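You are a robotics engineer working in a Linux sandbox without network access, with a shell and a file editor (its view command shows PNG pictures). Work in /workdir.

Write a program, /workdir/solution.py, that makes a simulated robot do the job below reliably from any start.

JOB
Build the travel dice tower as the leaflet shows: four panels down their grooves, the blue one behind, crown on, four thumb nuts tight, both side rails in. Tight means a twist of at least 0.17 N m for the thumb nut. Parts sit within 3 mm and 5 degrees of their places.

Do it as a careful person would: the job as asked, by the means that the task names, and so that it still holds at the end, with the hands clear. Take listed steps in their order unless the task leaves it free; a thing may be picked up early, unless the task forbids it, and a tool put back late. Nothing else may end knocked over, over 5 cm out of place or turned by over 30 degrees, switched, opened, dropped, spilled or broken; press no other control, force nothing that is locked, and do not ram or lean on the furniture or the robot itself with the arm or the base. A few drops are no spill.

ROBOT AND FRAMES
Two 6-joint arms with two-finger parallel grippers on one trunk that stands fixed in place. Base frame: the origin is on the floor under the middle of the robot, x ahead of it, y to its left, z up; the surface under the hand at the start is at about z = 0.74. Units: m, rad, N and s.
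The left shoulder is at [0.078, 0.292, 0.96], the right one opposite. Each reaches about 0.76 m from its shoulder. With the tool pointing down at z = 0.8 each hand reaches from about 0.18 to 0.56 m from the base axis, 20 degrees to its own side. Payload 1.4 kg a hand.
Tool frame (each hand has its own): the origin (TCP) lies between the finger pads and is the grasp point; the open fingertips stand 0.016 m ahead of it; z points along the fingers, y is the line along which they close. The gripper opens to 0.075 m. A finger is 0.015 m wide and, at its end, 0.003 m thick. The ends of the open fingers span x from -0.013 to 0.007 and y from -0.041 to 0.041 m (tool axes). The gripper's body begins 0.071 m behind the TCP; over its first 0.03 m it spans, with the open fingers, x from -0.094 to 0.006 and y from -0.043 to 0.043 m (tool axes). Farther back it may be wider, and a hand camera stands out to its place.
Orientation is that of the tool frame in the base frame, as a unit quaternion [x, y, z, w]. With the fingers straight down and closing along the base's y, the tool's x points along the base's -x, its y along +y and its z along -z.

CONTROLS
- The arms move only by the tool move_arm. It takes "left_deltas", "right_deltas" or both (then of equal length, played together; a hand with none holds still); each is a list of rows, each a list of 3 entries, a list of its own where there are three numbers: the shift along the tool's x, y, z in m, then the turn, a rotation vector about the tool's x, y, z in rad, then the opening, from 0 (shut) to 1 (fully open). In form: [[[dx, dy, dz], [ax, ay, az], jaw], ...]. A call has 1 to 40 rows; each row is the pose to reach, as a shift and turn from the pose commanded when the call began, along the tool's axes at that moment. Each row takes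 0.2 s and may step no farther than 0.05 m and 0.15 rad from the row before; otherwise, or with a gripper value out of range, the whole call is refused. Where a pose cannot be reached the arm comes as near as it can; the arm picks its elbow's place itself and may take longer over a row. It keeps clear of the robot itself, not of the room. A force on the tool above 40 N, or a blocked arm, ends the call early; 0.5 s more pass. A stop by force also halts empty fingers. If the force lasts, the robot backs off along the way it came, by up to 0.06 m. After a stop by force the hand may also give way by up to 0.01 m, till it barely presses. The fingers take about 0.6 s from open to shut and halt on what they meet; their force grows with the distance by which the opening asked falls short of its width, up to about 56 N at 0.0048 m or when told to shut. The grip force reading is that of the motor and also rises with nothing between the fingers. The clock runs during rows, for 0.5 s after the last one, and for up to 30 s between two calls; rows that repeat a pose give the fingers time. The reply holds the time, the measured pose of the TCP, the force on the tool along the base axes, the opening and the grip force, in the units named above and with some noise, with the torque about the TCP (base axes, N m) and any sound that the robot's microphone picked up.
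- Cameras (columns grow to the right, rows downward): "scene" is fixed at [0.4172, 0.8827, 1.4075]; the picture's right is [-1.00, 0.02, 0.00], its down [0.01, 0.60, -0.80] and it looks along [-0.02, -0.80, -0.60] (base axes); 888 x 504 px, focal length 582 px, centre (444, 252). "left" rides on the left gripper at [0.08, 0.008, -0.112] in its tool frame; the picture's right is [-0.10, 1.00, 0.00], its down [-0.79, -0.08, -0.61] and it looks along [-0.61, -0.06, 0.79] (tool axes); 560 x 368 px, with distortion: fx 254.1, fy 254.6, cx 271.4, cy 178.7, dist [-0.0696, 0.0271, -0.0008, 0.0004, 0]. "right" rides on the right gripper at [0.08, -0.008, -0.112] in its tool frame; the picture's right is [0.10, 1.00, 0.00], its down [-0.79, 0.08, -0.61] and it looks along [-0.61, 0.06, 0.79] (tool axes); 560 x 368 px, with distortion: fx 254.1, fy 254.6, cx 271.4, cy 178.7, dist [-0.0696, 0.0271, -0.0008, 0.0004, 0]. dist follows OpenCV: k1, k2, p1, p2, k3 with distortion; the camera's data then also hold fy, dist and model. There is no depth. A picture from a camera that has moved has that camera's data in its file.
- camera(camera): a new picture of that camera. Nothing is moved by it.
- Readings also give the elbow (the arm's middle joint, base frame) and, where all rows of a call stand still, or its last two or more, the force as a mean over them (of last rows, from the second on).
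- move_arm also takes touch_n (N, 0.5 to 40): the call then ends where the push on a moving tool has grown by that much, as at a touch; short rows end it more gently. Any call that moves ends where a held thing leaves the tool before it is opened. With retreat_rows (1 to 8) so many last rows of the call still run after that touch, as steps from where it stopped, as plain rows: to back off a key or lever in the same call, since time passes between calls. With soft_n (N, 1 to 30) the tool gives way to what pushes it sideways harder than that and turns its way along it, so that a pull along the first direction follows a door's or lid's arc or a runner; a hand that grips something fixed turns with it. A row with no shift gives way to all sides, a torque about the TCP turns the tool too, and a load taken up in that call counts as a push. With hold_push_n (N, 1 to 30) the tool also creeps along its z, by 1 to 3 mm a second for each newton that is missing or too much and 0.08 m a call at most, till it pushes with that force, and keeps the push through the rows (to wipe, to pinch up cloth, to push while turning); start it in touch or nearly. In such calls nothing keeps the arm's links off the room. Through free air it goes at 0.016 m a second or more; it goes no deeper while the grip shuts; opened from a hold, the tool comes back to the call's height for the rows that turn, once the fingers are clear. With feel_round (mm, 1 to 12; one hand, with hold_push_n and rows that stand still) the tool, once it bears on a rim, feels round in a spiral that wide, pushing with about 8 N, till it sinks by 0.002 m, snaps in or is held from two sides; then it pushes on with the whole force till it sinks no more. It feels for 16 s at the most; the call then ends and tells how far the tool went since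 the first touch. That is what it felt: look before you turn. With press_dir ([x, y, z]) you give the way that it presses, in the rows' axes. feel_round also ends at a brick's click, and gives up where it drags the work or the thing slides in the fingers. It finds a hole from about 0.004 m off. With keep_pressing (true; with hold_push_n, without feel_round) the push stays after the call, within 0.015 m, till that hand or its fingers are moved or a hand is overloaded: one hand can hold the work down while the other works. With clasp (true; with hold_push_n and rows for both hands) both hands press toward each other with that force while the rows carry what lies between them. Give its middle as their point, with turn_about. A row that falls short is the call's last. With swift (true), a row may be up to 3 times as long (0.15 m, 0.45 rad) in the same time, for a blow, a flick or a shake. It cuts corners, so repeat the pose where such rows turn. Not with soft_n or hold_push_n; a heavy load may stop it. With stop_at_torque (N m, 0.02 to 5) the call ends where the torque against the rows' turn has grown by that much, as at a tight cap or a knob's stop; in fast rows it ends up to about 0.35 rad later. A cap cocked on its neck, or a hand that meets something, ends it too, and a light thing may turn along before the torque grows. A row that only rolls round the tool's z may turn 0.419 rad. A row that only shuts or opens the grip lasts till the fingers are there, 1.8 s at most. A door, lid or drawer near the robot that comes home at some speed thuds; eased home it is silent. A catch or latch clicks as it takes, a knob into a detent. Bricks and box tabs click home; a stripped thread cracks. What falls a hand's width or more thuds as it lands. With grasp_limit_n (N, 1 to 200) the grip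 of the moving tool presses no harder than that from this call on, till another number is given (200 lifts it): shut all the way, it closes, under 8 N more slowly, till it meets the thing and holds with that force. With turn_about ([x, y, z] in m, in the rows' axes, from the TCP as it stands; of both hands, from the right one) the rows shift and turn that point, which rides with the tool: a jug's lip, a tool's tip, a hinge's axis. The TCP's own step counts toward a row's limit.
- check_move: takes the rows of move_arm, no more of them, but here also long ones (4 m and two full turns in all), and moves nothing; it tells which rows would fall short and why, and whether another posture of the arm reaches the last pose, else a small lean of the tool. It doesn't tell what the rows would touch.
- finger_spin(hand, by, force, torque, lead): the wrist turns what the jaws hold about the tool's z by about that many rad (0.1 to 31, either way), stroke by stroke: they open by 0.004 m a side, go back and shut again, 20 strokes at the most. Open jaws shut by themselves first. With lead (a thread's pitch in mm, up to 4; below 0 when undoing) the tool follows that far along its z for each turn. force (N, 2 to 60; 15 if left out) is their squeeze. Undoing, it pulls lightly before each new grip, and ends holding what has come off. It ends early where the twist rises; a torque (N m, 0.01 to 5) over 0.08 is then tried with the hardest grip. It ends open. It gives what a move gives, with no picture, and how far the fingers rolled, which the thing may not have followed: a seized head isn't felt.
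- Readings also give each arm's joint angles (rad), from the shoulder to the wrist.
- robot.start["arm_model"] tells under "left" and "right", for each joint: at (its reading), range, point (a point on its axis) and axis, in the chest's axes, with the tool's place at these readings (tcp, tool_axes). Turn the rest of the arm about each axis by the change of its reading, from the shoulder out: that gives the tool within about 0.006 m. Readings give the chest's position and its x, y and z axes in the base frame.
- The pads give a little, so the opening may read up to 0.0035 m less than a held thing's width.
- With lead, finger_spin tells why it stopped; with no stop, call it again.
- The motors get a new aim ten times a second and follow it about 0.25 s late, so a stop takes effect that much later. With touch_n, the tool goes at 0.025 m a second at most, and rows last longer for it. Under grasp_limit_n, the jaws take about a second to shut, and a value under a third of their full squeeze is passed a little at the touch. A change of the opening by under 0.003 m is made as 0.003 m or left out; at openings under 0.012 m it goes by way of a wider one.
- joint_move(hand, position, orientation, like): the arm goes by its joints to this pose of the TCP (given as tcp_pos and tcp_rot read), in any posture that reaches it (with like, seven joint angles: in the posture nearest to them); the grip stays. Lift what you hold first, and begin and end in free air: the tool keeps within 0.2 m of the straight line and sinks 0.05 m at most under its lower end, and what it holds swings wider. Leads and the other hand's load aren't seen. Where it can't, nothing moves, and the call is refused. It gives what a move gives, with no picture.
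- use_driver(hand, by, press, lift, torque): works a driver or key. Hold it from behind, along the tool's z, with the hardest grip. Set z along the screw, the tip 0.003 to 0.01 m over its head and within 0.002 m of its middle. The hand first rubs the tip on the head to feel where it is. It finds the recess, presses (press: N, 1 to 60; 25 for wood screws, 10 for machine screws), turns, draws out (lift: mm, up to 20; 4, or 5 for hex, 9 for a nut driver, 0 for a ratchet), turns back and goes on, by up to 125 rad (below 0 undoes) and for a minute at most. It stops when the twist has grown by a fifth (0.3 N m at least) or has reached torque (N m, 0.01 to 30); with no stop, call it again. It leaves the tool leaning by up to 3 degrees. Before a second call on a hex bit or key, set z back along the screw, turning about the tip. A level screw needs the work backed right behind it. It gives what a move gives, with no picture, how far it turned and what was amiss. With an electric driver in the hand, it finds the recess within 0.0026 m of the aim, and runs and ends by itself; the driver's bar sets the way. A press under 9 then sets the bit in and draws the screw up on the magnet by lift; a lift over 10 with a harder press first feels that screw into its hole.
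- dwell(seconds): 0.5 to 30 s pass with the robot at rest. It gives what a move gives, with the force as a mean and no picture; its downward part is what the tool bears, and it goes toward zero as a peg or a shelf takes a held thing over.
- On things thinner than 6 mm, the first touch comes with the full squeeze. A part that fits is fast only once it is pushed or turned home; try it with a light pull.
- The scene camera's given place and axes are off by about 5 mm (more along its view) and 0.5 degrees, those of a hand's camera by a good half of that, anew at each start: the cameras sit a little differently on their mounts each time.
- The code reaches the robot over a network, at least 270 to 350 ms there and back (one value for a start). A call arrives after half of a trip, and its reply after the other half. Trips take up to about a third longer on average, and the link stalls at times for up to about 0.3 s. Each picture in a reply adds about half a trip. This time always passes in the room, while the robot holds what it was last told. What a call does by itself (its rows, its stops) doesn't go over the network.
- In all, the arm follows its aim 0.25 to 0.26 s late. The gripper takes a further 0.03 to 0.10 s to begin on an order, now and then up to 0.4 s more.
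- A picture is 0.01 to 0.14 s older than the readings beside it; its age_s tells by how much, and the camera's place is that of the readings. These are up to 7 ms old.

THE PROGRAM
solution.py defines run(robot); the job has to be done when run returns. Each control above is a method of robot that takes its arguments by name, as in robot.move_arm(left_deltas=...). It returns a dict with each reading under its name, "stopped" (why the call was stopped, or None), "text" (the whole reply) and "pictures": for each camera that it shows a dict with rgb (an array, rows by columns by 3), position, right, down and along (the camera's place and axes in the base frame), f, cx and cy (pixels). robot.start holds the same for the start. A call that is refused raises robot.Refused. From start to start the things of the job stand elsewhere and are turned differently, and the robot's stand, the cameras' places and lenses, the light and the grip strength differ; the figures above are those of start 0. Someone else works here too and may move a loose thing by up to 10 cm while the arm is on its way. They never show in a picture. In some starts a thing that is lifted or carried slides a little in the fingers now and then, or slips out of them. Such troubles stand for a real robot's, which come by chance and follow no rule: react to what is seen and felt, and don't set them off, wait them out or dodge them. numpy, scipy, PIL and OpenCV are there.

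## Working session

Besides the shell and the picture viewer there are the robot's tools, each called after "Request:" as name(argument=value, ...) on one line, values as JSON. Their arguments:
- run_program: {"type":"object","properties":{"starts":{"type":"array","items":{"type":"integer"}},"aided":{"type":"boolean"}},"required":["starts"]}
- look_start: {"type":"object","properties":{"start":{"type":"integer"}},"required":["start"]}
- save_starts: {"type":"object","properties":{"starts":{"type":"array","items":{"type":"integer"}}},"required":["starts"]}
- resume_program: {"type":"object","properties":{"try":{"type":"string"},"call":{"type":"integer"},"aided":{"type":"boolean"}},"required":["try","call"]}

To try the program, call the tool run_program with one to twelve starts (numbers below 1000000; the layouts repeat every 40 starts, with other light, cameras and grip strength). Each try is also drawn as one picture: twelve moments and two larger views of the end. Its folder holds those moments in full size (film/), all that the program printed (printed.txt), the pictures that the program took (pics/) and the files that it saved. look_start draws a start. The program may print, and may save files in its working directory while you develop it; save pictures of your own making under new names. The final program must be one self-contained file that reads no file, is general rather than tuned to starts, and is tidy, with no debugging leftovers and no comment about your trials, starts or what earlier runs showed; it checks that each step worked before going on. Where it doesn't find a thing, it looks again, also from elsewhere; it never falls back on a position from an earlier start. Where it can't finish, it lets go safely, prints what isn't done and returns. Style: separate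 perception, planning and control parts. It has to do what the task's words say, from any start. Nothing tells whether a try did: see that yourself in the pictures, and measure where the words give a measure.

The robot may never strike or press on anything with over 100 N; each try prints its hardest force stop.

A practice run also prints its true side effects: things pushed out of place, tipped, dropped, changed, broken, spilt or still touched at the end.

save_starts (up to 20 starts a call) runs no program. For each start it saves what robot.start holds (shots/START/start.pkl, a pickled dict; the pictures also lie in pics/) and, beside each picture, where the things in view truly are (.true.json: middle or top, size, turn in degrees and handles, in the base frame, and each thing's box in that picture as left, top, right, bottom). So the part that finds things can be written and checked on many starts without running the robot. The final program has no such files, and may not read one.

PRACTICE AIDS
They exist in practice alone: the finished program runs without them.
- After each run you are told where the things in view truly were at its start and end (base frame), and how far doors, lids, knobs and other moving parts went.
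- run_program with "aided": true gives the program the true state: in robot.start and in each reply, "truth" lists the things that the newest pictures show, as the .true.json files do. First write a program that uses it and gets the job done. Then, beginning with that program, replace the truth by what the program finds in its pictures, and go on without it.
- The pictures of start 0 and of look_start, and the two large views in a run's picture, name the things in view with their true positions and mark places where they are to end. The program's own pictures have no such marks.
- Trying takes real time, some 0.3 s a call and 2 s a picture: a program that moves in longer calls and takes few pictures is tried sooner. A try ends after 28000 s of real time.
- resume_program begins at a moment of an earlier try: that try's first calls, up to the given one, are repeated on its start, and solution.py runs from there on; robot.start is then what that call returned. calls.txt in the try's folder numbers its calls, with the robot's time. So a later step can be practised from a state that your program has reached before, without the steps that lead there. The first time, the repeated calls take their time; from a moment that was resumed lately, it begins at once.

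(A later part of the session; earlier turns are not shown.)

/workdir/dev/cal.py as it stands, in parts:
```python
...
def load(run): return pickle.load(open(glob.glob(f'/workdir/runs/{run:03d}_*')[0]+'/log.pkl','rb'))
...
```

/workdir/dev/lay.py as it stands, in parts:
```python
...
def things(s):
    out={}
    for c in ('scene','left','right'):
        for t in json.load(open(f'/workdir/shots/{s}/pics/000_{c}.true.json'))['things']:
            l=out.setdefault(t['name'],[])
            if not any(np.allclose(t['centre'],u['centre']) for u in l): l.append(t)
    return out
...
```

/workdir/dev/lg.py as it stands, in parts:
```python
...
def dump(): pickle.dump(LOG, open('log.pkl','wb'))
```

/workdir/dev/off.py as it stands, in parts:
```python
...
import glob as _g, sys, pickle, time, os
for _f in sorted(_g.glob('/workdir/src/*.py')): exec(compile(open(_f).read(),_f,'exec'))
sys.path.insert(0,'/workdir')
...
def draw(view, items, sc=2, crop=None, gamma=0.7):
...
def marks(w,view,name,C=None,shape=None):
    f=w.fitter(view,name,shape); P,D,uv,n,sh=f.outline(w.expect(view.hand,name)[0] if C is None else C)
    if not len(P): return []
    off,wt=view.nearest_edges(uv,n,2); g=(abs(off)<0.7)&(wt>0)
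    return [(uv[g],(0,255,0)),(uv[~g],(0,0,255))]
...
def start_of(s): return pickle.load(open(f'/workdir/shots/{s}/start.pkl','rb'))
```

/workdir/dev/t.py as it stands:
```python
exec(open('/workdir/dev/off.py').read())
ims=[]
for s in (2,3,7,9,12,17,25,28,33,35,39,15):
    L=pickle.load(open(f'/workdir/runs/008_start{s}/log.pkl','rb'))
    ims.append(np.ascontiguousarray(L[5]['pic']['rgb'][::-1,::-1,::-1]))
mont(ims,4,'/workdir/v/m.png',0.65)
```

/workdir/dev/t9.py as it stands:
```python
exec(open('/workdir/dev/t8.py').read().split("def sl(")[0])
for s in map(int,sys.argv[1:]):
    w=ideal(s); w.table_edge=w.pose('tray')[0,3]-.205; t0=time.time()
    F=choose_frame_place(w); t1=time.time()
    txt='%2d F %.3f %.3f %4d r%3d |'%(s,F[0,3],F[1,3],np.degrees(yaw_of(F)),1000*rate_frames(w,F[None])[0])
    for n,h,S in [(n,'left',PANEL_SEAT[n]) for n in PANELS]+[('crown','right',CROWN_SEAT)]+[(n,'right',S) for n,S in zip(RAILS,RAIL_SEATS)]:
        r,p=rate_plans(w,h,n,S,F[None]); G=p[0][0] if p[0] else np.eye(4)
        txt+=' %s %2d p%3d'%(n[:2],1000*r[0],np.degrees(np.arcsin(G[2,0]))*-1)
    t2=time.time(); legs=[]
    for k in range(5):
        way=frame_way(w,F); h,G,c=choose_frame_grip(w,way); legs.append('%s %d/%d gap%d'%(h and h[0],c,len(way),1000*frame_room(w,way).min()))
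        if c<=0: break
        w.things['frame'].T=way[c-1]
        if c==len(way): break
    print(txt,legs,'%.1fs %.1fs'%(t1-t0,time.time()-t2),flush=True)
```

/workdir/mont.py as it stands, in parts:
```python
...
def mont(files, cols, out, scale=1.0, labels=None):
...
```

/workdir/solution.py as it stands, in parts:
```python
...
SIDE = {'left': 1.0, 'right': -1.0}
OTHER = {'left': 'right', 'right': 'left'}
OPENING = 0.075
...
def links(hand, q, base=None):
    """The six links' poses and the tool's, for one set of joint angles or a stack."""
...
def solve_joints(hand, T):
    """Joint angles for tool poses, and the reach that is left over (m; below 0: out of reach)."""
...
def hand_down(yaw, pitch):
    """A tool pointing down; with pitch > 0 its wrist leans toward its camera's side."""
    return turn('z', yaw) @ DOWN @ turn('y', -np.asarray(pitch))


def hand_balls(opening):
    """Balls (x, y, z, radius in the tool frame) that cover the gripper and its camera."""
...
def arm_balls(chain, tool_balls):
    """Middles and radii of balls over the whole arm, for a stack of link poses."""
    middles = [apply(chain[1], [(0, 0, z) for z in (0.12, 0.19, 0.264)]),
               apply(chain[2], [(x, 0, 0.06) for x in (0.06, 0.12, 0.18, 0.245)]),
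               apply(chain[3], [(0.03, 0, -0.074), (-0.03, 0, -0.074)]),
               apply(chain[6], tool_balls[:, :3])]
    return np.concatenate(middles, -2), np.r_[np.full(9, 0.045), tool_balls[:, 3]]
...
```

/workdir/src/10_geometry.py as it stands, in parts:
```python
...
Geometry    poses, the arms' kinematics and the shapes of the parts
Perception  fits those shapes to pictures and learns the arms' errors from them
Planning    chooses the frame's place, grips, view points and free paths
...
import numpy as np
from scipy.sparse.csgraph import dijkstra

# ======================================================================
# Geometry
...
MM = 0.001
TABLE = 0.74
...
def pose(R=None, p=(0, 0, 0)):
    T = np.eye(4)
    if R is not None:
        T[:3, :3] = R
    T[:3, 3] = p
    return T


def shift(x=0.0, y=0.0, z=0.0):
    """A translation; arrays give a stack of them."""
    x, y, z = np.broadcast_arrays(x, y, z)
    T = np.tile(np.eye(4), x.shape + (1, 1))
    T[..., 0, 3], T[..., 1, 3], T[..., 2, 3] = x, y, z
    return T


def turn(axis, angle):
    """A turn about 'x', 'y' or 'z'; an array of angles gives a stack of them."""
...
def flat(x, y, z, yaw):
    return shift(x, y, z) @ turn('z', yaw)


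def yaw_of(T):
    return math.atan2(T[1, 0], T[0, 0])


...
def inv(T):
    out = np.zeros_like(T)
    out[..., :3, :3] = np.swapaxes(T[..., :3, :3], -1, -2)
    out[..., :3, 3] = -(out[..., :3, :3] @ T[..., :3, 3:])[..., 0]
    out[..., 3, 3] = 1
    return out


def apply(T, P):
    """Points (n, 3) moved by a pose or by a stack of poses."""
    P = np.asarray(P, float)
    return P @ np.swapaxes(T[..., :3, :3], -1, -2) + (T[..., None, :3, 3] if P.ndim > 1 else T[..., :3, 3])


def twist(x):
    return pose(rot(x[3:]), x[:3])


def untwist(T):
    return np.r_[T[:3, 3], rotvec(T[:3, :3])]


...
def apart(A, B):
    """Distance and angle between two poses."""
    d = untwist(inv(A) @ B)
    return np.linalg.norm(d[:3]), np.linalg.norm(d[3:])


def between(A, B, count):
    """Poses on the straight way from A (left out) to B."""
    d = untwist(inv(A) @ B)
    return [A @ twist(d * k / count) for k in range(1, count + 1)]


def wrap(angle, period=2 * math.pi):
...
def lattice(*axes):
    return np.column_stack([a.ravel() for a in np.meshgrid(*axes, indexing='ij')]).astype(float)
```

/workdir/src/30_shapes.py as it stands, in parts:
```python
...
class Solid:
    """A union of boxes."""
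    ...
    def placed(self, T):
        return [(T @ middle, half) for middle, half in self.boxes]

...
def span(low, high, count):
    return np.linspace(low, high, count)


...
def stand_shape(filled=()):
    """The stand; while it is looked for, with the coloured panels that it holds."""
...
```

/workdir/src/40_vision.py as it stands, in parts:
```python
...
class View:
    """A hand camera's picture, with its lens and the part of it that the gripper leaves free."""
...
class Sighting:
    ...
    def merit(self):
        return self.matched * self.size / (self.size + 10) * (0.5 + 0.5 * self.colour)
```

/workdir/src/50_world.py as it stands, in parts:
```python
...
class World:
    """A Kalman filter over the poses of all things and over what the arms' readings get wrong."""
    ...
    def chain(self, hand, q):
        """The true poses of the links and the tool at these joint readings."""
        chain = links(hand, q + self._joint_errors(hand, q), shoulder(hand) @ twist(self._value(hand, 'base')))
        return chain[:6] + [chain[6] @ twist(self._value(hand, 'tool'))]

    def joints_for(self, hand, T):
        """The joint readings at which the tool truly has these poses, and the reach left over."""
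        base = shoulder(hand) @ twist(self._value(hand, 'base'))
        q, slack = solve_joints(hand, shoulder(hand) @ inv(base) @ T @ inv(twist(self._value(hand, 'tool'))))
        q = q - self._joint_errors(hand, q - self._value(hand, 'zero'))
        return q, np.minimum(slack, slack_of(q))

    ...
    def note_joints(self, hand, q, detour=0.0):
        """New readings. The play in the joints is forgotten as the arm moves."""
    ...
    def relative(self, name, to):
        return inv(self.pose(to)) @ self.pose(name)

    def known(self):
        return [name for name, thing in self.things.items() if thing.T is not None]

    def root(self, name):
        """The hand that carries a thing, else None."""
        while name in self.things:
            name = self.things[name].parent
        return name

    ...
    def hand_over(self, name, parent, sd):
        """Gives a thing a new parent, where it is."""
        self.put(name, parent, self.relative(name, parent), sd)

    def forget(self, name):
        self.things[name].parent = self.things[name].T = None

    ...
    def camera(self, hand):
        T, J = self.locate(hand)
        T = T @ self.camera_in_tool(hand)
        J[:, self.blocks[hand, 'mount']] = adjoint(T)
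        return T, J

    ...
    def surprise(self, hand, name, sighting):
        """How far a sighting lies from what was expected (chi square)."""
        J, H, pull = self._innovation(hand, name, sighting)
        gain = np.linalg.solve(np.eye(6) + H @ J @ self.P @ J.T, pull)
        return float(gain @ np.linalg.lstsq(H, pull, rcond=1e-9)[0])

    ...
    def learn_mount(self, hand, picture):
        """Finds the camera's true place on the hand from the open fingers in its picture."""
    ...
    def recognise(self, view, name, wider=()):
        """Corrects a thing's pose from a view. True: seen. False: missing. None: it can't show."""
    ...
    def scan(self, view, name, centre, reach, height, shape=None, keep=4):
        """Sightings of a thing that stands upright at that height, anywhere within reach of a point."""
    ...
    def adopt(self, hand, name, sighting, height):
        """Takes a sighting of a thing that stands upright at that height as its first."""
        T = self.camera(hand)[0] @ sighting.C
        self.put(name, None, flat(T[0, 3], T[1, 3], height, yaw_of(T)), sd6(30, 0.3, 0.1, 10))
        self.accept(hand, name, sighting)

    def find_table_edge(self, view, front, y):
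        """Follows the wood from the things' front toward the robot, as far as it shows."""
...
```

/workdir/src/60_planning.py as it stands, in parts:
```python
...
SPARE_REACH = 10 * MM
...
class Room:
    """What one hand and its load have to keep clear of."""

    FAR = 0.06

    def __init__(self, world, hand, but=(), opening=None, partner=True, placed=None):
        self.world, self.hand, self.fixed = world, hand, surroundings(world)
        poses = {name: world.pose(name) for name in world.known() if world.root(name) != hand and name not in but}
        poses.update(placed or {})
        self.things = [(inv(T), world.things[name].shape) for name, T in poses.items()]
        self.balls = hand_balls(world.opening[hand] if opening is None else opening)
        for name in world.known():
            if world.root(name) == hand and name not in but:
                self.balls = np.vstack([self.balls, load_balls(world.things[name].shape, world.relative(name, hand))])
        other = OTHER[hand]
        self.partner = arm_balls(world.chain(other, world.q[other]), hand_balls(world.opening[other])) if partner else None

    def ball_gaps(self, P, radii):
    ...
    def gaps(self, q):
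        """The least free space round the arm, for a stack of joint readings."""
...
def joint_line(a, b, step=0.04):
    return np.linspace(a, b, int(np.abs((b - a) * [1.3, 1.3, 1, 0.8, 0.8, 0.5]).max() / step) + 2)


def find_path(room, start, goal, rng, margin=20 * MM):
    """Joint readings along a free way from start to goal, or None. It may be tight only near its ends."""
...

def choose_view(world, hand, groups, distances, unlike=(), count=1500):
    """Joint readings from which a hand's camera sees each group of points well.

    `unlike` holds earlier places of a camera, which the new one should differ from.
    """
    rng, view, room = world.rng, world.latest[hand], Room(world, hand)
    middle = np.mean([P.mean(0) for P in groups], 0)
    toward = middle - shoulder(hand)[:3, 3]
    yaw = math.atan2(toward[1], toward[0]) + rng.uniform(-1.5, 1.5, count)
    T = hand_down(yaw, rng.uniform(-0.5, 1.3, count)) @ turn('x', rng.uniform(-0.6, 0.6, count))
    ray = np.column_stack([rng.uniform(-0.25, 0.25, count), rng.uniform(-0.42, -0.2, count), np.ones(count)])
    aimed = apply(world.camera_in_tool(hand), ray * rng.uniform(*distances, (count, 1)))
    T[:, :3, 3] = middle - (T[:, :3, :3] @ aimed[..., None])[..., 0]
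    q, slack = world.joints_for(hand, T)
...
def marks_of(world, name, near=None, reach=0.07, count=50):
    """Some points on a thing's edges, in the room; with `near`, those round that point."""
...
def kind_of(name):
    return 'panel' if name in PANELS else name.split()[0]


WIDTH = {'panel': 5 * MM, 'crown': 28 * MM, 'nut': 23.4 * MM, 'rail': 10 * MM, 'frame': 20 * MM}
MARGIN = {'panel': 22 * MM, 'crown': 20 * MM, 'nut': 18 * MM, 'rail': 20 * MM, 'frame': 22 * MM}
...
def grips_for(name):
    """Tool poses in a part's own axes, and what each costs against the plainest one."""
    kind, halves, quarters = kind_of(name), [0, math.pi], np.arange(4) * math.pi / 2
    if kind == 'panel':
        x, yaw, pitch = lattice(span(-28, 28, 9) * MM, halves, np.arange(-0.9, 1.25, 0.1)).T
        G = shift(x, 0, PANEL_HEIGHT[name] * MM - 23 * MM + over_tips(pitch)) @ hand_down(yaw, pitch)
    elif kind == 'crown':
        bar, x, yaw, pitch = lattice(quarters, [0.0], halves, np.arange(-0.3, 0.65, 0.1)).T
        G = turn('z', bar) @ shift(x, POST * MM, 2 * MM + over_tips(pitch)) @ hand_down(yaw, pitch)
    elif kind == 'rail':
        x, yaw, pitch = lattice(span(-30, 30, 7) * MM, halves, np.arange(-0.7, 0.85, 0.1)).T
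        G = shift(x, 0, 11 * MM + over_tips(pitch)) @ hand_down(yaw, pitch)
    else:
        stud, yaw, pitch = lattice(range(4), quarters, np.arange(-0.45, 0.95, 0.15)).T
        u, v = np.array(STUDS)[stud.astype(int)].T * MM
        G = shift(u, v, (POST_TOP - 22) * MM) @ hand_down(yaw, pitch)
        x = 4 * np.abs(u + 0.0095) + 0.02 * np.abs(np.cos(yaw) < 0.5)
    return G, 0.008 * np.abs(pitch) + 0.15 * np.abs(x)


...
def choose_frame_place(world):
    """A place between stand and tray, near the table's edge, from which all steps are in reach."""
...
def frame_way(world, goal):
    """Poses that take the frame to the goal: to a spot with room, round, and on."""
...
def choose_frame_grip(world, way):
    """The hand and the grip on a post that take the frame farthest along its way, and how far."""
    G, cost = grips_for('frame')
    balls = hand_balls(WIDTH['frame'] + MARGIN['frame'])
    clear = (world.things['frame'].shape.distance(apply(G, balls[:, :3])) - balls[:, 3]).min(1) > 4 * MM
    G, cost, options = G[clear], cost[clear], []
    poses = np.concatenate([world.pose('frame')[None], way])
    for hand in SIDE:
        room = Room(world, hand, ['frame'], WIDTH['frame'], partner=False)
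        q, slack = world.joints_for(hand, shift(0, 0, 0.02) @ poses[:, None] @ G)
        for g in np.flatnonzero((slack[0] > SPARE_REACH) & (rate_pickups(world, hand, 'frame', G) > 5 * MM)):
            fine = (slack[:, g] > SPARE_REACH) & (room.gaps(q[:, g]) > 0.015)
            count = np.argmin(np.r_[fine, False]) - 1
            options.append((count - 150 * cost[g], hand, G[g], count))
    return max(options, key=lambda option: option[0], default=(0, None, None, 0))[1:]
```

```bash
cd /workdir && python - <<'E'
def sub(f,a,b,n=1):
    s=open(f).read(); assert a in s,(f,a); open(f,'w').write(s.replace(a,b,n))
f='src/60_planning.py'
sub(f,"np.arange(-0.45, 0.95, 0.15)).T","np.arange(-0.75, 1.25, 0.15)).T")
sub(f,"x = 4 * np.abs(u + 0.0095) + 0.02 * np.abs(np.cos(yaw) < 0.5)","x = 4 * np.abs(u + 0.0095) + 0.02 * (np.abs(np.cos(yaw)) < 0.5)")
sub(f,"            options.append((count - 150 * cost[g], hand, G[g], count))","            options += [(count / (1 + 30 * cost[g]), hand, G[g], count)] * (count > 0)")
E
cd dev; python t9.py 3 5 36 32 33 34 | cut -d'|' -f2 | cut -c80-
```

```text
Traceback (most recent call last):
  File "/workdir/dev/t9.py", line 11, in <module>
    way=frame_way(w,F); h,G,c=choose_frame_grip(w,way); legs.append('%s %d/%d gap%d'%(h and h[0],c,len(way),1000*frame_room(w,way).min()))
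                              ~~~~~~~~~~~~~~~~~^^^^^^^
  File "/workdir/src/60_planning.py", line 345, in choose_frame_grip
    options += [(count / (1 + 30 * cost[g]), hand, G[g], count)] * (count > 0)
               ~~~~~~~~~~~~~~~~~~~~~~~~~~~~~~~~~~~~~~~~~~~~~~~~~~^~~~~~~~~~~~~
TypeError: can't multiply sequence by non-int of type 'numpy.bool'
```

```bash
cd /workdir && python - <<'E'
def sub(f,a,b,n=1):
    s=open(f).read(); assert a in s,(f,a); open(f,'w').write(s.replace(a,b,n))
f='src/60_planning.py'
sub(f,"            count = np.argmin(np.r_[fine, False]) - 1","            count = int(np.argmin(np.r_[fine, False])) - 1")
sub(f,'''    """What one hand and its load have to keep clear of."""''','''    """What one hand and its load have to keep clear of.

    `partner` holds joint readings that the other arm will pass; False leaves that arm out.
    """''')
sub(f,"opening=None, partner=True, placed=None):","opening=None, partner=()):")
sub(f,'''        poses = {name: world.pose(name) for name in world.known() if world.root(name) != hand and name not in but}
        poses.update(placed or {})
        self.things = [(inv(T), world.things[name].shape) for name, T in poses.items()]
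''','''        self.things = [(inv(world.pose(name)), world.things[name].shape) for name in world.known()
                       if world.root(name) != hand and name not in but]
''')
sub(f,'''        other = OTHER[hand]
        self.partner = arm_balls(world.chain(other, world.q[other]), hand_balls(world.opening[other])) if partner else None
''','''        self.partner, other = None, OTHER[hand]
        if partner is not False:
            P, radii = arm_balls(world.chain(other, np.array([world.q[other], *partner])), hand_balls(world.opening[other]))
            self.partner = P.reshape(-1, 3), np.tile(radii, len(P))
''')
sub(f,"def choose_view(world, hand, groups, distances, unlike=(), count=1500):","def choose_view(world, hand, groups, distances, unlike=(), partner=(), count=1500):")
sub(f,"world.latest[hand], Room(world, hand)","world.latest[hand], Room(world, hand, partner=partner)")
sub('src/10_geometry.py','from scipy.sparse.csgraph import dijkstra\n','from scipy.sparse.csgraph import dijkstra\nfrom scipy.spatial.transform import Rotation\n')
sub('src/10_geometry.py','''    d = untwist(inv(A) @ B)
    return [A @ twist(d * k / count) for k in range(1, count + 1)]''','''    d = untwist(inv(A) @ B)
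    return [A @ twist(d * k / count) for k in range(1, count + 1)]


def through(poses, step, angle):
    """Poses along straight ways from the first of these to the last, no farther apart than told."""
    way = []
    for A, B in zip(poses, poses[1:]):
        way += between(A, B, max(1, math.ceil(np.max(apart(A, B) / np.array([step, angle])))))
    return way''')
E
cat > src/70_control.py <<'E'


# ======================================================================
# Control
# ======================================================================

class Trouble(Exception):
    """A step went wrong in a way that another try may mend."""


HOME = {hand: shift(0.28, 0.4 * SIDE[hand], 1.0) @ hand_down(0, 0.1) for hand in SIDE}


class Arms:
    """Moves the arms to true poses. The joints are soft, so each aim is set off by what the arm lagged before."""

    def __init__(self, robot, world):
        self.robot, self.world, self.read = robot, world, {}
        self._note(robot.start)
        self.aim = dict(self.read)
        self.lag = {hand: np.eye(4) for hand in SIDE}
        self.jaw = {hand: OPENING for hand in SIDE}

    def _note(self, reply, moved=None, detour=0.0):
        self.reply = reply
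        for hand in SIDE:
            self.read[hand] = pose(Rotation.from_quat(reply[hand + '_tcp_rot']).as_matrix(), reply[hand + '_tcp_pos'])
            self.world.note_joints(hand, solve_joints(hand, self.read[hand])[0], detour * (hand == moved))
            self.world.opening[hand] = reply[hand + '_grip_width']

    def picture(self, hand):
        return self.robot.camera(camera=hand)['pictures'][hand]

    def target(self, hand):
        """The true pose that the tool was last sent to."""
        return self.world.chain(hand, solve_joints(hand, self.aim[hand] @ inv(self.lag[hand]))[0])[6]

    def sync(self, hand):
        """Takes the place where the tool has come to rest as the one that it was sent to."""
        self.lag[hand] = inv(self.read[hand]) @ self.aim[hand]

    def _send(self, hand, aims, jaws, detour=0.0, **options):
        for first in range(0, len(aims), 40):
            part = list(zip(aims, jaws))[first:first + 40]
            steps = [untwist(inv(self.aim[hand]) @ aim) for aim, _ in part]
            rows = [[d[:3].tolist(), d[3:].tolist(), float(np.clip(jaw / OPENING, 0, 1))] for d, (_, jaw) in zip(steps, part)]
            try:
                reply = self.robot.move_arm(**{hand + '_deltas': rows}, **options)
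            except self.robot.Refused as refusal:
                raise Trouble(f'the {hand} arm refused a move: {refusal}')
            self._note(reply, hand, detour)
            self.aim[hand], self.jaw[hand] = part[-1]
            if reply['stopped']:
                self.aim[hand], self.lag[hand] = self.read[hand], np.eye(4)
                raise Trouble(f'the {hand} arm stopped: {reply["stopped"]}')

    def _play(self, hand, q, jaws=None, **options):
        jaws = np.broadcast_to(self.jaw[hand] if jaws is None else jaws, len(q))
        aims, widths = [self.aim[hand]], []
        for aim, jaw in zip(links(hand, q)[6] @ self.lag[hand], jaws):
            rows = through([aims[-1], aim], 0.048, 0.145)
            aims, widths = aims + rows, widths + [jaw] * len(rows)
        self._send(hand, aims[1:], widths, np.linalg.norm(q - self.world.q[hand], axis=1).max(), **options)

    def follow(self, hand, poses, jaws=None, **options):
        """Takes the tool through true poses, one in each fifth of a second."""
        q, slack = self.world.joints_for(hand, np.array(poses))
        if slack.min() < -3 * MM:
            raise Trouble(f'the {hand} arm does not reach that far')
        self._play(hand, q, jaws, **options)

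    def slide(self, hand, *poses, step=12 * MM, jaw=None):
        """Takes the tool along straight ways."""
        self.follow(hand, through([self.target(hand), *poses], step, min(0.12, 10 * step)), jaw)

    def settle(self, hand, T, lever=0.0, within=0.8 * MM, rise=7 * MM):
        """Comes down on a pose, again and again until the readings agree with it."""
        for attempt in range(4):
            self.sync(hand)
            self.follow(hand, through([self.target(hand), shift(0, 0, rise) @ T], 10 * MM, 0.1)
                        + [shift(0, 0, rise * k) @ T for k in (1, 0.7, 0.4, 0.15, 0, 0)])
            distance, angle = apart(self.world.pose(hand), T)
            if distance + 0.5 * lever * angle < within * (1 + 0.3 * attempt):
                break
        if distance > 6 * MM:
            raise Trouble(f'the {hand} hand does not get to its place')
        self.sync(hand)

    def travel(self, hand, q, but=(), jaw=None):
        """Goes to these joint readings by a free way; False if there is none."""
        room = Room(self.world, hand, but, max(self.world.opening[hand], jaw or 0))
        nodes = None if room.gaps(q[None])[0] < 0 else find_path(room, self.world.q[hand], q, self.world.rng)
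        if nodes is None:
            return False
        rows = []
        for a, b in zip(nodes, nodes[1:]):
            line = joint_line(a, b, 0.02)
            tools = links(hand, line)[6]
            pace = np.clip(room.gaps(line)[1:] / 0.04, 0.3, 1)[:, None] * (0.036, 0.13)
            time = np.r_[0, np.cumsum((np.array([apart(A, B) for A, B in zip(tools, tools[1:])]) / pace).max(1))]
            ticks = np.linspace(0, time[-1], math.ceil(time[-1]) + 1)[1:]
            rows += list(np.column_stack([np.interp(ticks, time, joint) for joint in line.T])) + [b]
        self.lag[hand] = np.eye(4)
        self._play(hand, np.array(rows + [q]), jaw)
        distance, angle = apart(self.aim[hand], self.read[hand])
        if distance > 0.02 or angle > 0.1:
            self.aim[hand] = self.read[hand]
            raise Trouble(f'the {hand} arm fell short')
        self.aim[hand] = between(self.aim[hand], self.read[hand], 3)[0]
        self.sync(hand)
        return True

    def go(self, hand, q, but=(), jaw=None):
        """As travel; the other hand makes way if it must."""
        if not self.travel(hand, q, but, jaw):
            self.park(OTHER[hand])
            if not self.travel(hand, q, but, jaw):
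                raise Trouble(f'the {hand} arm has no free way')

    def park(self, hand):
        q = solve_joints(hand, HOME[hand])[0]
        if np.abs(q - self.world.q[hand]).max() > 0.1 and not self.travel(hand, q):
            raise Trouble(f'the {hand} arm has no free way home')

    def grip(self, hand, width, **options):
        self._send(hand, [self.aim[hand]] * 2, [width] * 2, **options)
        return self.world.opening[hand]
E
cat > src/80_job.py <<'E'


# ======================================================================
# The job
# ======================================================================

NUDGED = (sd6(3, 0.1, 0.05, 1.5),)
SHOVED = NUDGED + (sd6(12, 0.1, 0.05, 6),)


def disc(centre, radius, height):
    P = lattice(span(-1, 1, 7), span(-1, 1, 7), [0])
    return P[np.linalg.norm(P, axis=1) < 1.1] * radius + (centre[0], centre[1], height)


class Builder:
    """The steps of the job and the skills that they share."""

    def __init__(self, robot):
        self.world = World(robot.start)
        self.arms = Arms(robot, self.world)
        self.start_pictures = robot.start['pictures']

    # -- looking

    def look(self, hand, *names, wider=NUDGED):
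        """Takes a picture and corrects the poses of these things; tells for each whether it was seen."""
        view = self.world.view(hand, self.arms.picture(hand))
        return [self.world.recognise(view, name, wider) for name in names]

    def face(self, hand, groups, distances, unlike=(), partner=()):
        """Takes a hand to where its camera sees these groups of points."""
        for attempt in range(2):
            for q in choose_view(self.world, hand, groups, distances, unlike, partner):
                if self.arms.travel(hand, q, jaw=OPENING):
                    return self.world.camera(hand)[0][:3, 3]
            if attempt or self.holding(OTHER[hand]):
                raise Trouble(f'the {hand} hand finds no place to look from')
            self.arms.park(OTHER[hand])

    def holding(self, hand):
        return next((name for name in self.world.known() if self.world.things[name].parent == hand), None)

    def inspect(self, hand, name, also=(), unlike=(), wider=NUDGED, tries=3):
        """Looks at a thing from one place after another, until it is seen."""
        eyes, size = list(unlike), self.world.things[name].shape.radius
        for _ in range(tries):
            eyes.append(self.face(hand, [marks_of(self.world, name)], (0.17 + 0.6 * size, 0.22 + size), eyes))
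            if self.look(hand, name, *also, wider=wider)[0]:
                return True
        return False

    def find(self, hand, name, centre, reach, shape=None):
        """Searches the table round a point for one of the big things."""
        world, eyes = self.world, []
        for attempt in range(7):
            spot = np.array(centre) + world.rng.uniform(-0.08, 0.08, 2) * (attempt > 0)
            eyes.append(self.face(hand, [disc(spot, 0.15, TABLE + 0.03)], (0.33, 0.45), eyes[-2:]))
            view = world.view(hand, self.arms.picture(hand))
            for seen in world.scan(view, name, centre, reach, TABLE, shape)[:1]:
                if seen.merit() > 0.52:
                    world.adopt(hand, name, seen, TABLE)
                    if name == 'stand':
                        for panel in PANELS:
                            world.put(panel, 'stand', IN_STAND[panel], sd6(0.5, 0.2, 0.5, 0.3))
                    if self.inspect(hand, name, unlike=eyes[-1:], wider=SHOVED, tries=2):
                        return
                    for wrong in [name] + list(PANELS) * (name == 'stand'):
                        world.forget(wrong)
        raise Trouble(f'the {name} was not found')

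    # -- the first look round

    def learn_cameras(self):
        for hand in SIDE:
            picture = self.start_pictures[hand]
            for attempt in range(4):
                if self.world.learn_mount(hand, picture):
                    break
                self.arms.slide(hand, shift(0, 0.03 * SIDE[hand], 0) @ self.world.pose(hand) @ turn('z', 0.2))
                picture = self.arms.picture(hand)
            self.world.view(hand, picture)

    def survey(self):
        world = self.world
        if 'tray' not in world.known():
            self.find('right', 'tray', (0.44, -0.28), 0.2)
        if 'stand' not in world.known():
            self.find('left', 'stand', (0.41, 0.3), 0.2, stand_shape(PANELS[:3]))
        self.arms.park('right')
        middle = (world.pose('stand')[:2, 3] + world.pose('tray')[:2, 3]) / 2
        if 'frame' not in world.known():
            self.find('left', 'frame', middle, 0.2)
        self.arms.park('left')
        if not self.inspect('right', 'frame', also=['tray', 'stand'], wider=SHOVED):
            world.forget('frame')
            raise Trouble('the frame is not where it was seen')
        self.find_parts()
        self.arms.park('right')
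        front = min(apply(world.pose(name), world.things[name].shape.corners)[:, 0].min() for name in ('stand', 'tray'))
        strip = lattice(front - span(0, 0.13, 5), middle[1] + span(-0.1, 0.1, 5), [TABLE + MM])
        eyes = []
        while len(eyes) < 3 and (not eyes or world.table_edge > max(front - 0.07, 0.22)):
            eyes.append(self.face('left', [strip], (0.26, 0.34), eyes))
            self.look('left', 'frame', 'stand', 'tray')
            world.find_table_edge(world.latest['left'], front, middle[1])

    def find_parts(self):
        """Searches the tray for the crown, the rails and the nuts whose places are not known."""
        world, eyes = self.world, []
        tray = world.pose('tray')
        for attempt in range(8):
            if all(name in world.known() for name in ('crown',) + RAILS + NUTS):
                return
            spot = apply(tray, world.rng.uniform(-0.08, 0.08, 3) * (attempt > 0))
            eyes.append(self.face('right', [disc(spot, 0.12 if attempt < 2 else 0.07, TABLE + 0.02)], (0.24, 0.32), eyes[-2:]))
            self.look('right', 'tray')
            for names in (('crown',), NUTS, RAILS):
                self.spot_parts(world.latest['right'], names, tray[:2, 3], 0.15, TABLE + TRAY_FLOOR * MM)
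        raise Trouble('not all parts were found in the tray')

    def spot_parts(self, view, names, centre, reach, height):
        """Takes what a view shows of like parts, at places that are not taken, as the missing ones."""
        world = self.world
        missing = [name for name in names if name not in world.known()]
        for seen in world.scan(view, missing[0], centre, reach, height, keep=4 + 2 * len(names)) if missing else []:
            shape = world.things[names[0]].shape
            P = apply(world.camera(view.hand)[0] @ seen.C, 0.8 * shape.points + 0.2 * shape.middle)
            taken = Solid(b for name in world.known() for b in world.things[name].shape.placed(world.pose(name)))
            if missing and seen.merit() > 0.62 and seen.colour > 0.7 and (taken.distance(P) < 0.5 * MM).mean() < 0.05:
                world.adopt(view.hand, missing.pop(0), seen, height)

    # -- taking and letting go

    def stand_off(self, hand, T):
        """Joint readings a little back from a tool pose."""
        poses = np.array([shift(0, 0, up) @ T @ shift(0, 0, -back) for up, back in
                          [(0.012, 0.045), (0.005, 0.04), (0.03, 0.02), (0.042, 0.0), (0.0, 0.03)]])
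        q, slack = self.world.joints_for(hand, poses)
        return q[np.minimum(slack, SPARE_REACH / 2).argmax()]

    def take(self, hand, name, grip, also=()):
        """Looks at a thing from just above, goes down on it and shuts the fingers."""
        world, arms, kind = self.world, self.arms, kind_of(name)
        planned = world.pose(name)
        arms.go(hand, self.stand_off(hand, planned @ grip), jaw=OPENING)
        if not self.look(hand, name, *also)[0] or apart(planned, world.pose(name))[0] > 0.012:
            raise Trouble(f'the {name} is not where it was')
        T = world.pose(name) @ grip
        arms.slide(hand, T @ shift(0, 0, -0.03), jaw=WIDTH[kind] + MARGIN[kind])
        arms.sync(hand)
        arms.slide(hand, T @ shift(0, 0, -0.01), step=7 * MM)
        arms.settle(hand, T, within=1.2 * MM)
        width = arms.grip(hand, 0)
        if not -4 * MM < width - WIDTH[kind] < 2.5 * MM:
            self.let_go(hand, None)
            raise Trouble(f'the fingers missed the {name}')
        world.put(name, hand, self.between_pads(world.relative(name, hand), grip), sd6(1, 1, 0.6, 0.4))

    @staticmethod
    def between_pads(held, grip):
        """A thing's pose in the tool, squared up and centred as the pads make it."""
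        off = untwist(held @ grip)
        return twist(off * [1, 0, 1, 0, 1, 0]) @ inv(grip)

    def let_go(self, hand, name, parent=None, sd=sd6(2, 1, 1, 1)):
        """Opens the fingers a little and draws the hand back."""
        world, arms = self.world, self.arms
        if name:
            world.hand_over(name, parent, sd)
        arms.grip(hand, min(world.opening[hand] + 14 * MM, OPENING))
        arms.slide(hand, world.chain(hand, self.stand_off(hand, arms.target(hand)))[6])

    # -- the frame

    def place_frame(self):
        """Carries the empty frame to where both hands reach it."""
        world = self.world
        goal = choose_frame_place(world)
        for _ in range(8):
            distance, angle = apart(world.pose('frame'), goal)
            if distance < 7 * MM and angle < 0.06:
                return
            way = frame_way(world, goal)
            hand, grip, count = choose_frame_grip(world, way)
            if hand is None:
                raise Trouble('the frame is out of reach')
            self.arms.park(OTHER[hand])
            self.take(hand, 'frame', grip)
            self.carry_frame(hand, way[:count])
            if not self.inspect(hand, 'frame', also=['stand', 'tray'], wider=SHOVED):
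                raise Trouble('the frame is not where it was put')
        raise Trouble('the frame does not get to its place')

    def carry_frame(self, hand, way):
        world, arms = self.world, self.arms
        grip, unloaded = inv(world.things['frame'].T), arms.lag[hand]
        raised = shift(0, 0, 9 * MM) @ arms.target(hand)
        for _ in range(4):
            arms.slide(hand, raised, step=4 * MM)
            arms.sync(hand)
            print('lift', untwist(inv(raised) @ world.pose(hand)), untwist(arms.lag[hand]), arms.reply[hand + '_force'])
        arms.follow(hand, shift(0, 0, 9 * MM) @ way @ grip)
        print('carried', untwist(inv(way[-1]) @ world.pose('frame')))
        arms.sync(hand)
        arms.slide(hand, shift(0, 0, 5 * MM) @ way[-1] @ grip, step=3 * MM)
        arms.lag[hand] = unloaded
        arms.slide(hand, way[-1] @ grip, step=3 * MM)
        print('down', untwist(inv(way[-1]) @ world.pose('frame')))
        T = world.pose('frame')
        world.put('frame', None, flat(T[0, 3], T[1, 3], TABLE, yaw_of(T)), sd6(3, 0.2, 0.05, 1.5))
        self.let_go(hand, None)

    def steps(self):
        return [('learn the cameras', self.learn_cameras), ('find the kit', self.survey), ('set the frame', self.place_frame)]


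def run(robot):
    builder = Builder(robot)
    for title, step in builder.steps():
        step()
E
cat > dev/harness.py <<'E'


# ---- dev harness
import pickle as _pk, time as _tm, os as _os, traceback as _tb, copy as _cp
np.set_printoptions(precision=4, suppress=True, linewidth=170)
class _Spy:
    def __init__(s, robot, n=0):
        s._r, s.n, s.start, s.Refused, s.clock, s.log, s.b, s.truth = robot, n, robot.start, robot.Refused, 0, [], None, robot.start.get('truth')
    def __getattr__(s, k):
        f = getattr(s._r, k)
        def g(**kw):
            r = f(**kw); s.n += 1; s.clock = r.get('clock', s.clock); s.truth = r.get('truth') or s.truth
            e = dict(n=s.n, f=k, kw=kw, r={a: b for a, b in r.items() if a not in ('pictures', 'text')}, aim=dict(s.b.arms.aim) if s.b else None)
            if k not in ('camera','move_arm') or r.get('stopped') or 'sound' in r.get('text','') or 'heard' in r.get('text',''): print('#', s.n, k, [l for l in r.get('text','').split('\n') if not l.startswith(('left_','right_','chest','head','clock'))])
            if k == 'camera' and s.b:
                w = s.b.world
                e['pic'] = {a: b for a, b in r['pictures'][kw['camera']].items() if a != 'rgb'}
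                cv2.imwrite('p%04d.png' % s.n, np.ascontiguousarray(r['pictures'][kw['camera']]['rgb'][:, :, ::-1]))
                _pk.dump(dict(e=e, x=w.x, P=w.P, q=w.q, opening=w.opening, mount=w.mount, edge=w.table_edge, things={n: (t.parent, t.T) for n, t in w.things.items()}), open('p%04d.pkl' % s.n, 'wb'))
            s.log.append(e)
            return r
        return g
_SPY = None
_print = print
def print(*a): _print('[%d %.0fs]' % (_SPY.n, _SPY.clock), *a, flush=True)
_rec = World.recognise
def _rec2(w, view, name, wider=()):
    T0 = w.pose(name); w._seen = []; t = _tm.process_time()
    r = _rec(w, view, name, wider)
    d = apart(T0, w.pose(name))
    if r is not None: print('  see', view.hand[0], name, r, ' '.join(w._seen), 'moved %.1f %.1f' % (d[0] * 1e3, math.degrees(d[1])), '%.1fs' % (_tm.process_time() - t))
    return r
World.recognise = _rec2
_sig = World.sight
def _sig2(w, view, name, *a, **k):
    s = _sig(w, view, name, *a, **k)
    if hasattr(w, '_seen'): w._seen.append('-' if s is None else '(%.2f n%d c%.1f s%.0f)' % (s.merit(), s.size, s.colour, w.surprise(view.hand, name, s)))
    return s
World.sight = _sig2
_scan = World.scan
def _scan2(w, view, name, *a, **k):
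    F = _scan(w, view, name, *a, **k); print('  scan', name, ' '.join('%.2f' % f.merit() for f in F)); return F
World.scan = _scan2
def _save(b, label):
    r, b.arms.robot = b.arms.robot, None; lt = b.world.latest
    b.world.latest = {h: _cp.copy(v) for h, v in lt.items()}
    for v in b.world.latest.values(): v.cache = {}
    _pk.dump((_SPY.n, {k: v for k, v in vars(b).items() if k not in ('world', 'arms')}, {k: v for k, v in vars(b.arms).items() if k != 'world'},
              {k: v for k, v in vars(b.world).items() if k not in ('things', 'fingers', 'latest')}, {h: vars(v) for h, v in b.world.latest.items()},
              {n: (t.parent, t.T) for n, t in b.world.things.items()}), open('ck_%s.pkl' % label.replace(' ', '_'), 'wb'))
    b.arms.robot, b.world.latest = r, lt
def _load(path):
    n, vb, va, vw, lt, th = _pk.load(open(path, 'rb'))
    b = Builder.__new__(Builder); vars(b).update(vb)
    w = b.world = World(_pk.load(open('/workdir/shots/0/start.pkl', 'rb'))); vars(w).update(vw)
    for h, v in lt.items(): w.latest[h] = View.__new__(View); vars(w.latest[h]).update(v)
    for k, (p, T) in th.items(): w.things[k].parent, w.things[k].T = p, T
    b.arms = Arms.__new__(Arms); vars(b.arms).update(va); b.arms.world = w
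    return n, b
def run(robot):
    global _SPY
    _SPY = _Spy(robot)
    if RESUME:
        _SPY.n, b = _load(RESUME[0]); b.arms.robot = _SPY
    else: b = Builder(_SPY)
    _SPY.b = b
    steps = b.steps(); names = [t for t, _ in steps]
    try:
        for title, step in steps[names.index(RESUME[1]) if RESUME else 0:]:
            print('=====', title); _save(b, title)
            if title == STOP_AT: break
            if hasattr(b, 'insist'):
                if not b.insist(title, step): print('NOT DONE', title); break
            else: step()
        else: print('ALL DONE'); _save(b, 'end')
    except Exception: print(_tb.format_exc())
    finally: _pk.dump(_SPY.log, open('calls.pkl', 'wb'))
E
cat > build.py <<'E'
#!/usr/bin/env python
# build.py final | build.py [stop=TITLE] [resume=RUNDIR:TITLE] [extra=file]
import sys,glob,pickle
a=dict(x.split('=',1) for x in sys.argv[1:] if '=' in x)
src=''.join(open(f).read() for f in sorted(glob.glob('/workdir/src/*.py')))
if 'final' not in sys.argv:
    res=None
    if 'resume' in a:
        d,t=a['resume'].split(':'); d=glob.glob('/workdir/runs/'+d)[0]; p=d+'/ck_%s.pkl'%t.replace(' ','_'); res=(p,t); print('resume',d,'call',pickle.load(open(p,'rb'))[0])
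    src+='\nRESUME=%r\nSTOP_AT=%r\n'%(res,a.get('stop'))+open('/workdir/dev/harness.py').read()
    if 'extra' in a: src+=open(a['extra']).read()
compile(src,'solution.py','exec'); open('/workdir/solution.py','w').write(src)
E
cat >> dev/off.py <<'E'
def snap(run,n):
    """World and view as they were at picture call n of a run dir (glob)."""
    d=_g.glob('/workdir/runs/'+run)[0]; S=pickle.load(open(d+'/p%04d.pkl'%n,'rb')); w=World(start_of(0))
    w.x,w.P,w.q,w.opening,w.mount,w.table_edge=S['x'],S['P'],S['q'],S['opening'],S['mount'],S['edge']
    for k,(p,T) in S['things'].items(): w.things[k].parent,w.things[k].T=p,T
    pic=dict(S['e']['pic'],rgb=cv2.imread(d+'/p%04d.png'%n)[:,:,::-1])
    return w,w.view(S['e']['kw']['camera'],pic)
E
cat > show.py <<'E'
# show.py RUNGLOB n1 n2 .. [sc=1] [cols=3] [names=a,b] [raw] [fit] [crop=x0,y0,x1,y1] : overlays of the believed world on picture calls
exec(open('/workdir/dev/off.py').read())
a=dict(x.split('=',1) for x in sys.argv[2:] if '=' in x); ims=[]; ns=[int(x) for x in sys.argv[2:] if x.isdigit()]
if not ns: ns=[int(f[-8:-4]) for f in sorted(_g.glob('/workdir/runs/'+sys.argv[1]+'/p[0-9]*.png'))]
for n in ns:
    w,v=snap(sys.argv[1],n); names=[k.replace('_',' ') for k in a['names'].split(',')] if 'names' in a else w.known()
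    if 'fit' in sys.argv:
        for k in names: print(n,k,w.recognise(v,k,SHOVED))
    crop=tuple(map(int,a['crop'].split(','))) if 'crop' in a else None
    ims.append(draw(v,[] if 'raw' in sys.argv else [m for k in names for m in marks(w,v,k)],int(a.get('sc',1)),crop))
mont(ims,int(a.get('cols',3)),'/workdir/v/m.png',float(a.get('z',1)),ns)
E
cd dev; python t9.py 3 5 36 32 33 34 | cut -d'|' -f2 | cut -c80-; cd ..; python build.py
```

```text
'l 8/28 gap16', 'l 19/19 gap18'] 1.4s 0.7s
'None 0/27 gap22'] 1.4s 0.3s
'None 0/28 gap10'] 1.0s 0.3s
'l 15/35 gap13', 'l 22/22 gap13'] 1.1s 0.7s
'l 10/32 gap15', 'l 25/25 gap15'] 1.0s 0.8s
'l 5/22 gap12', 'l 17/17 gap13'] 1.1s 0.6s
```

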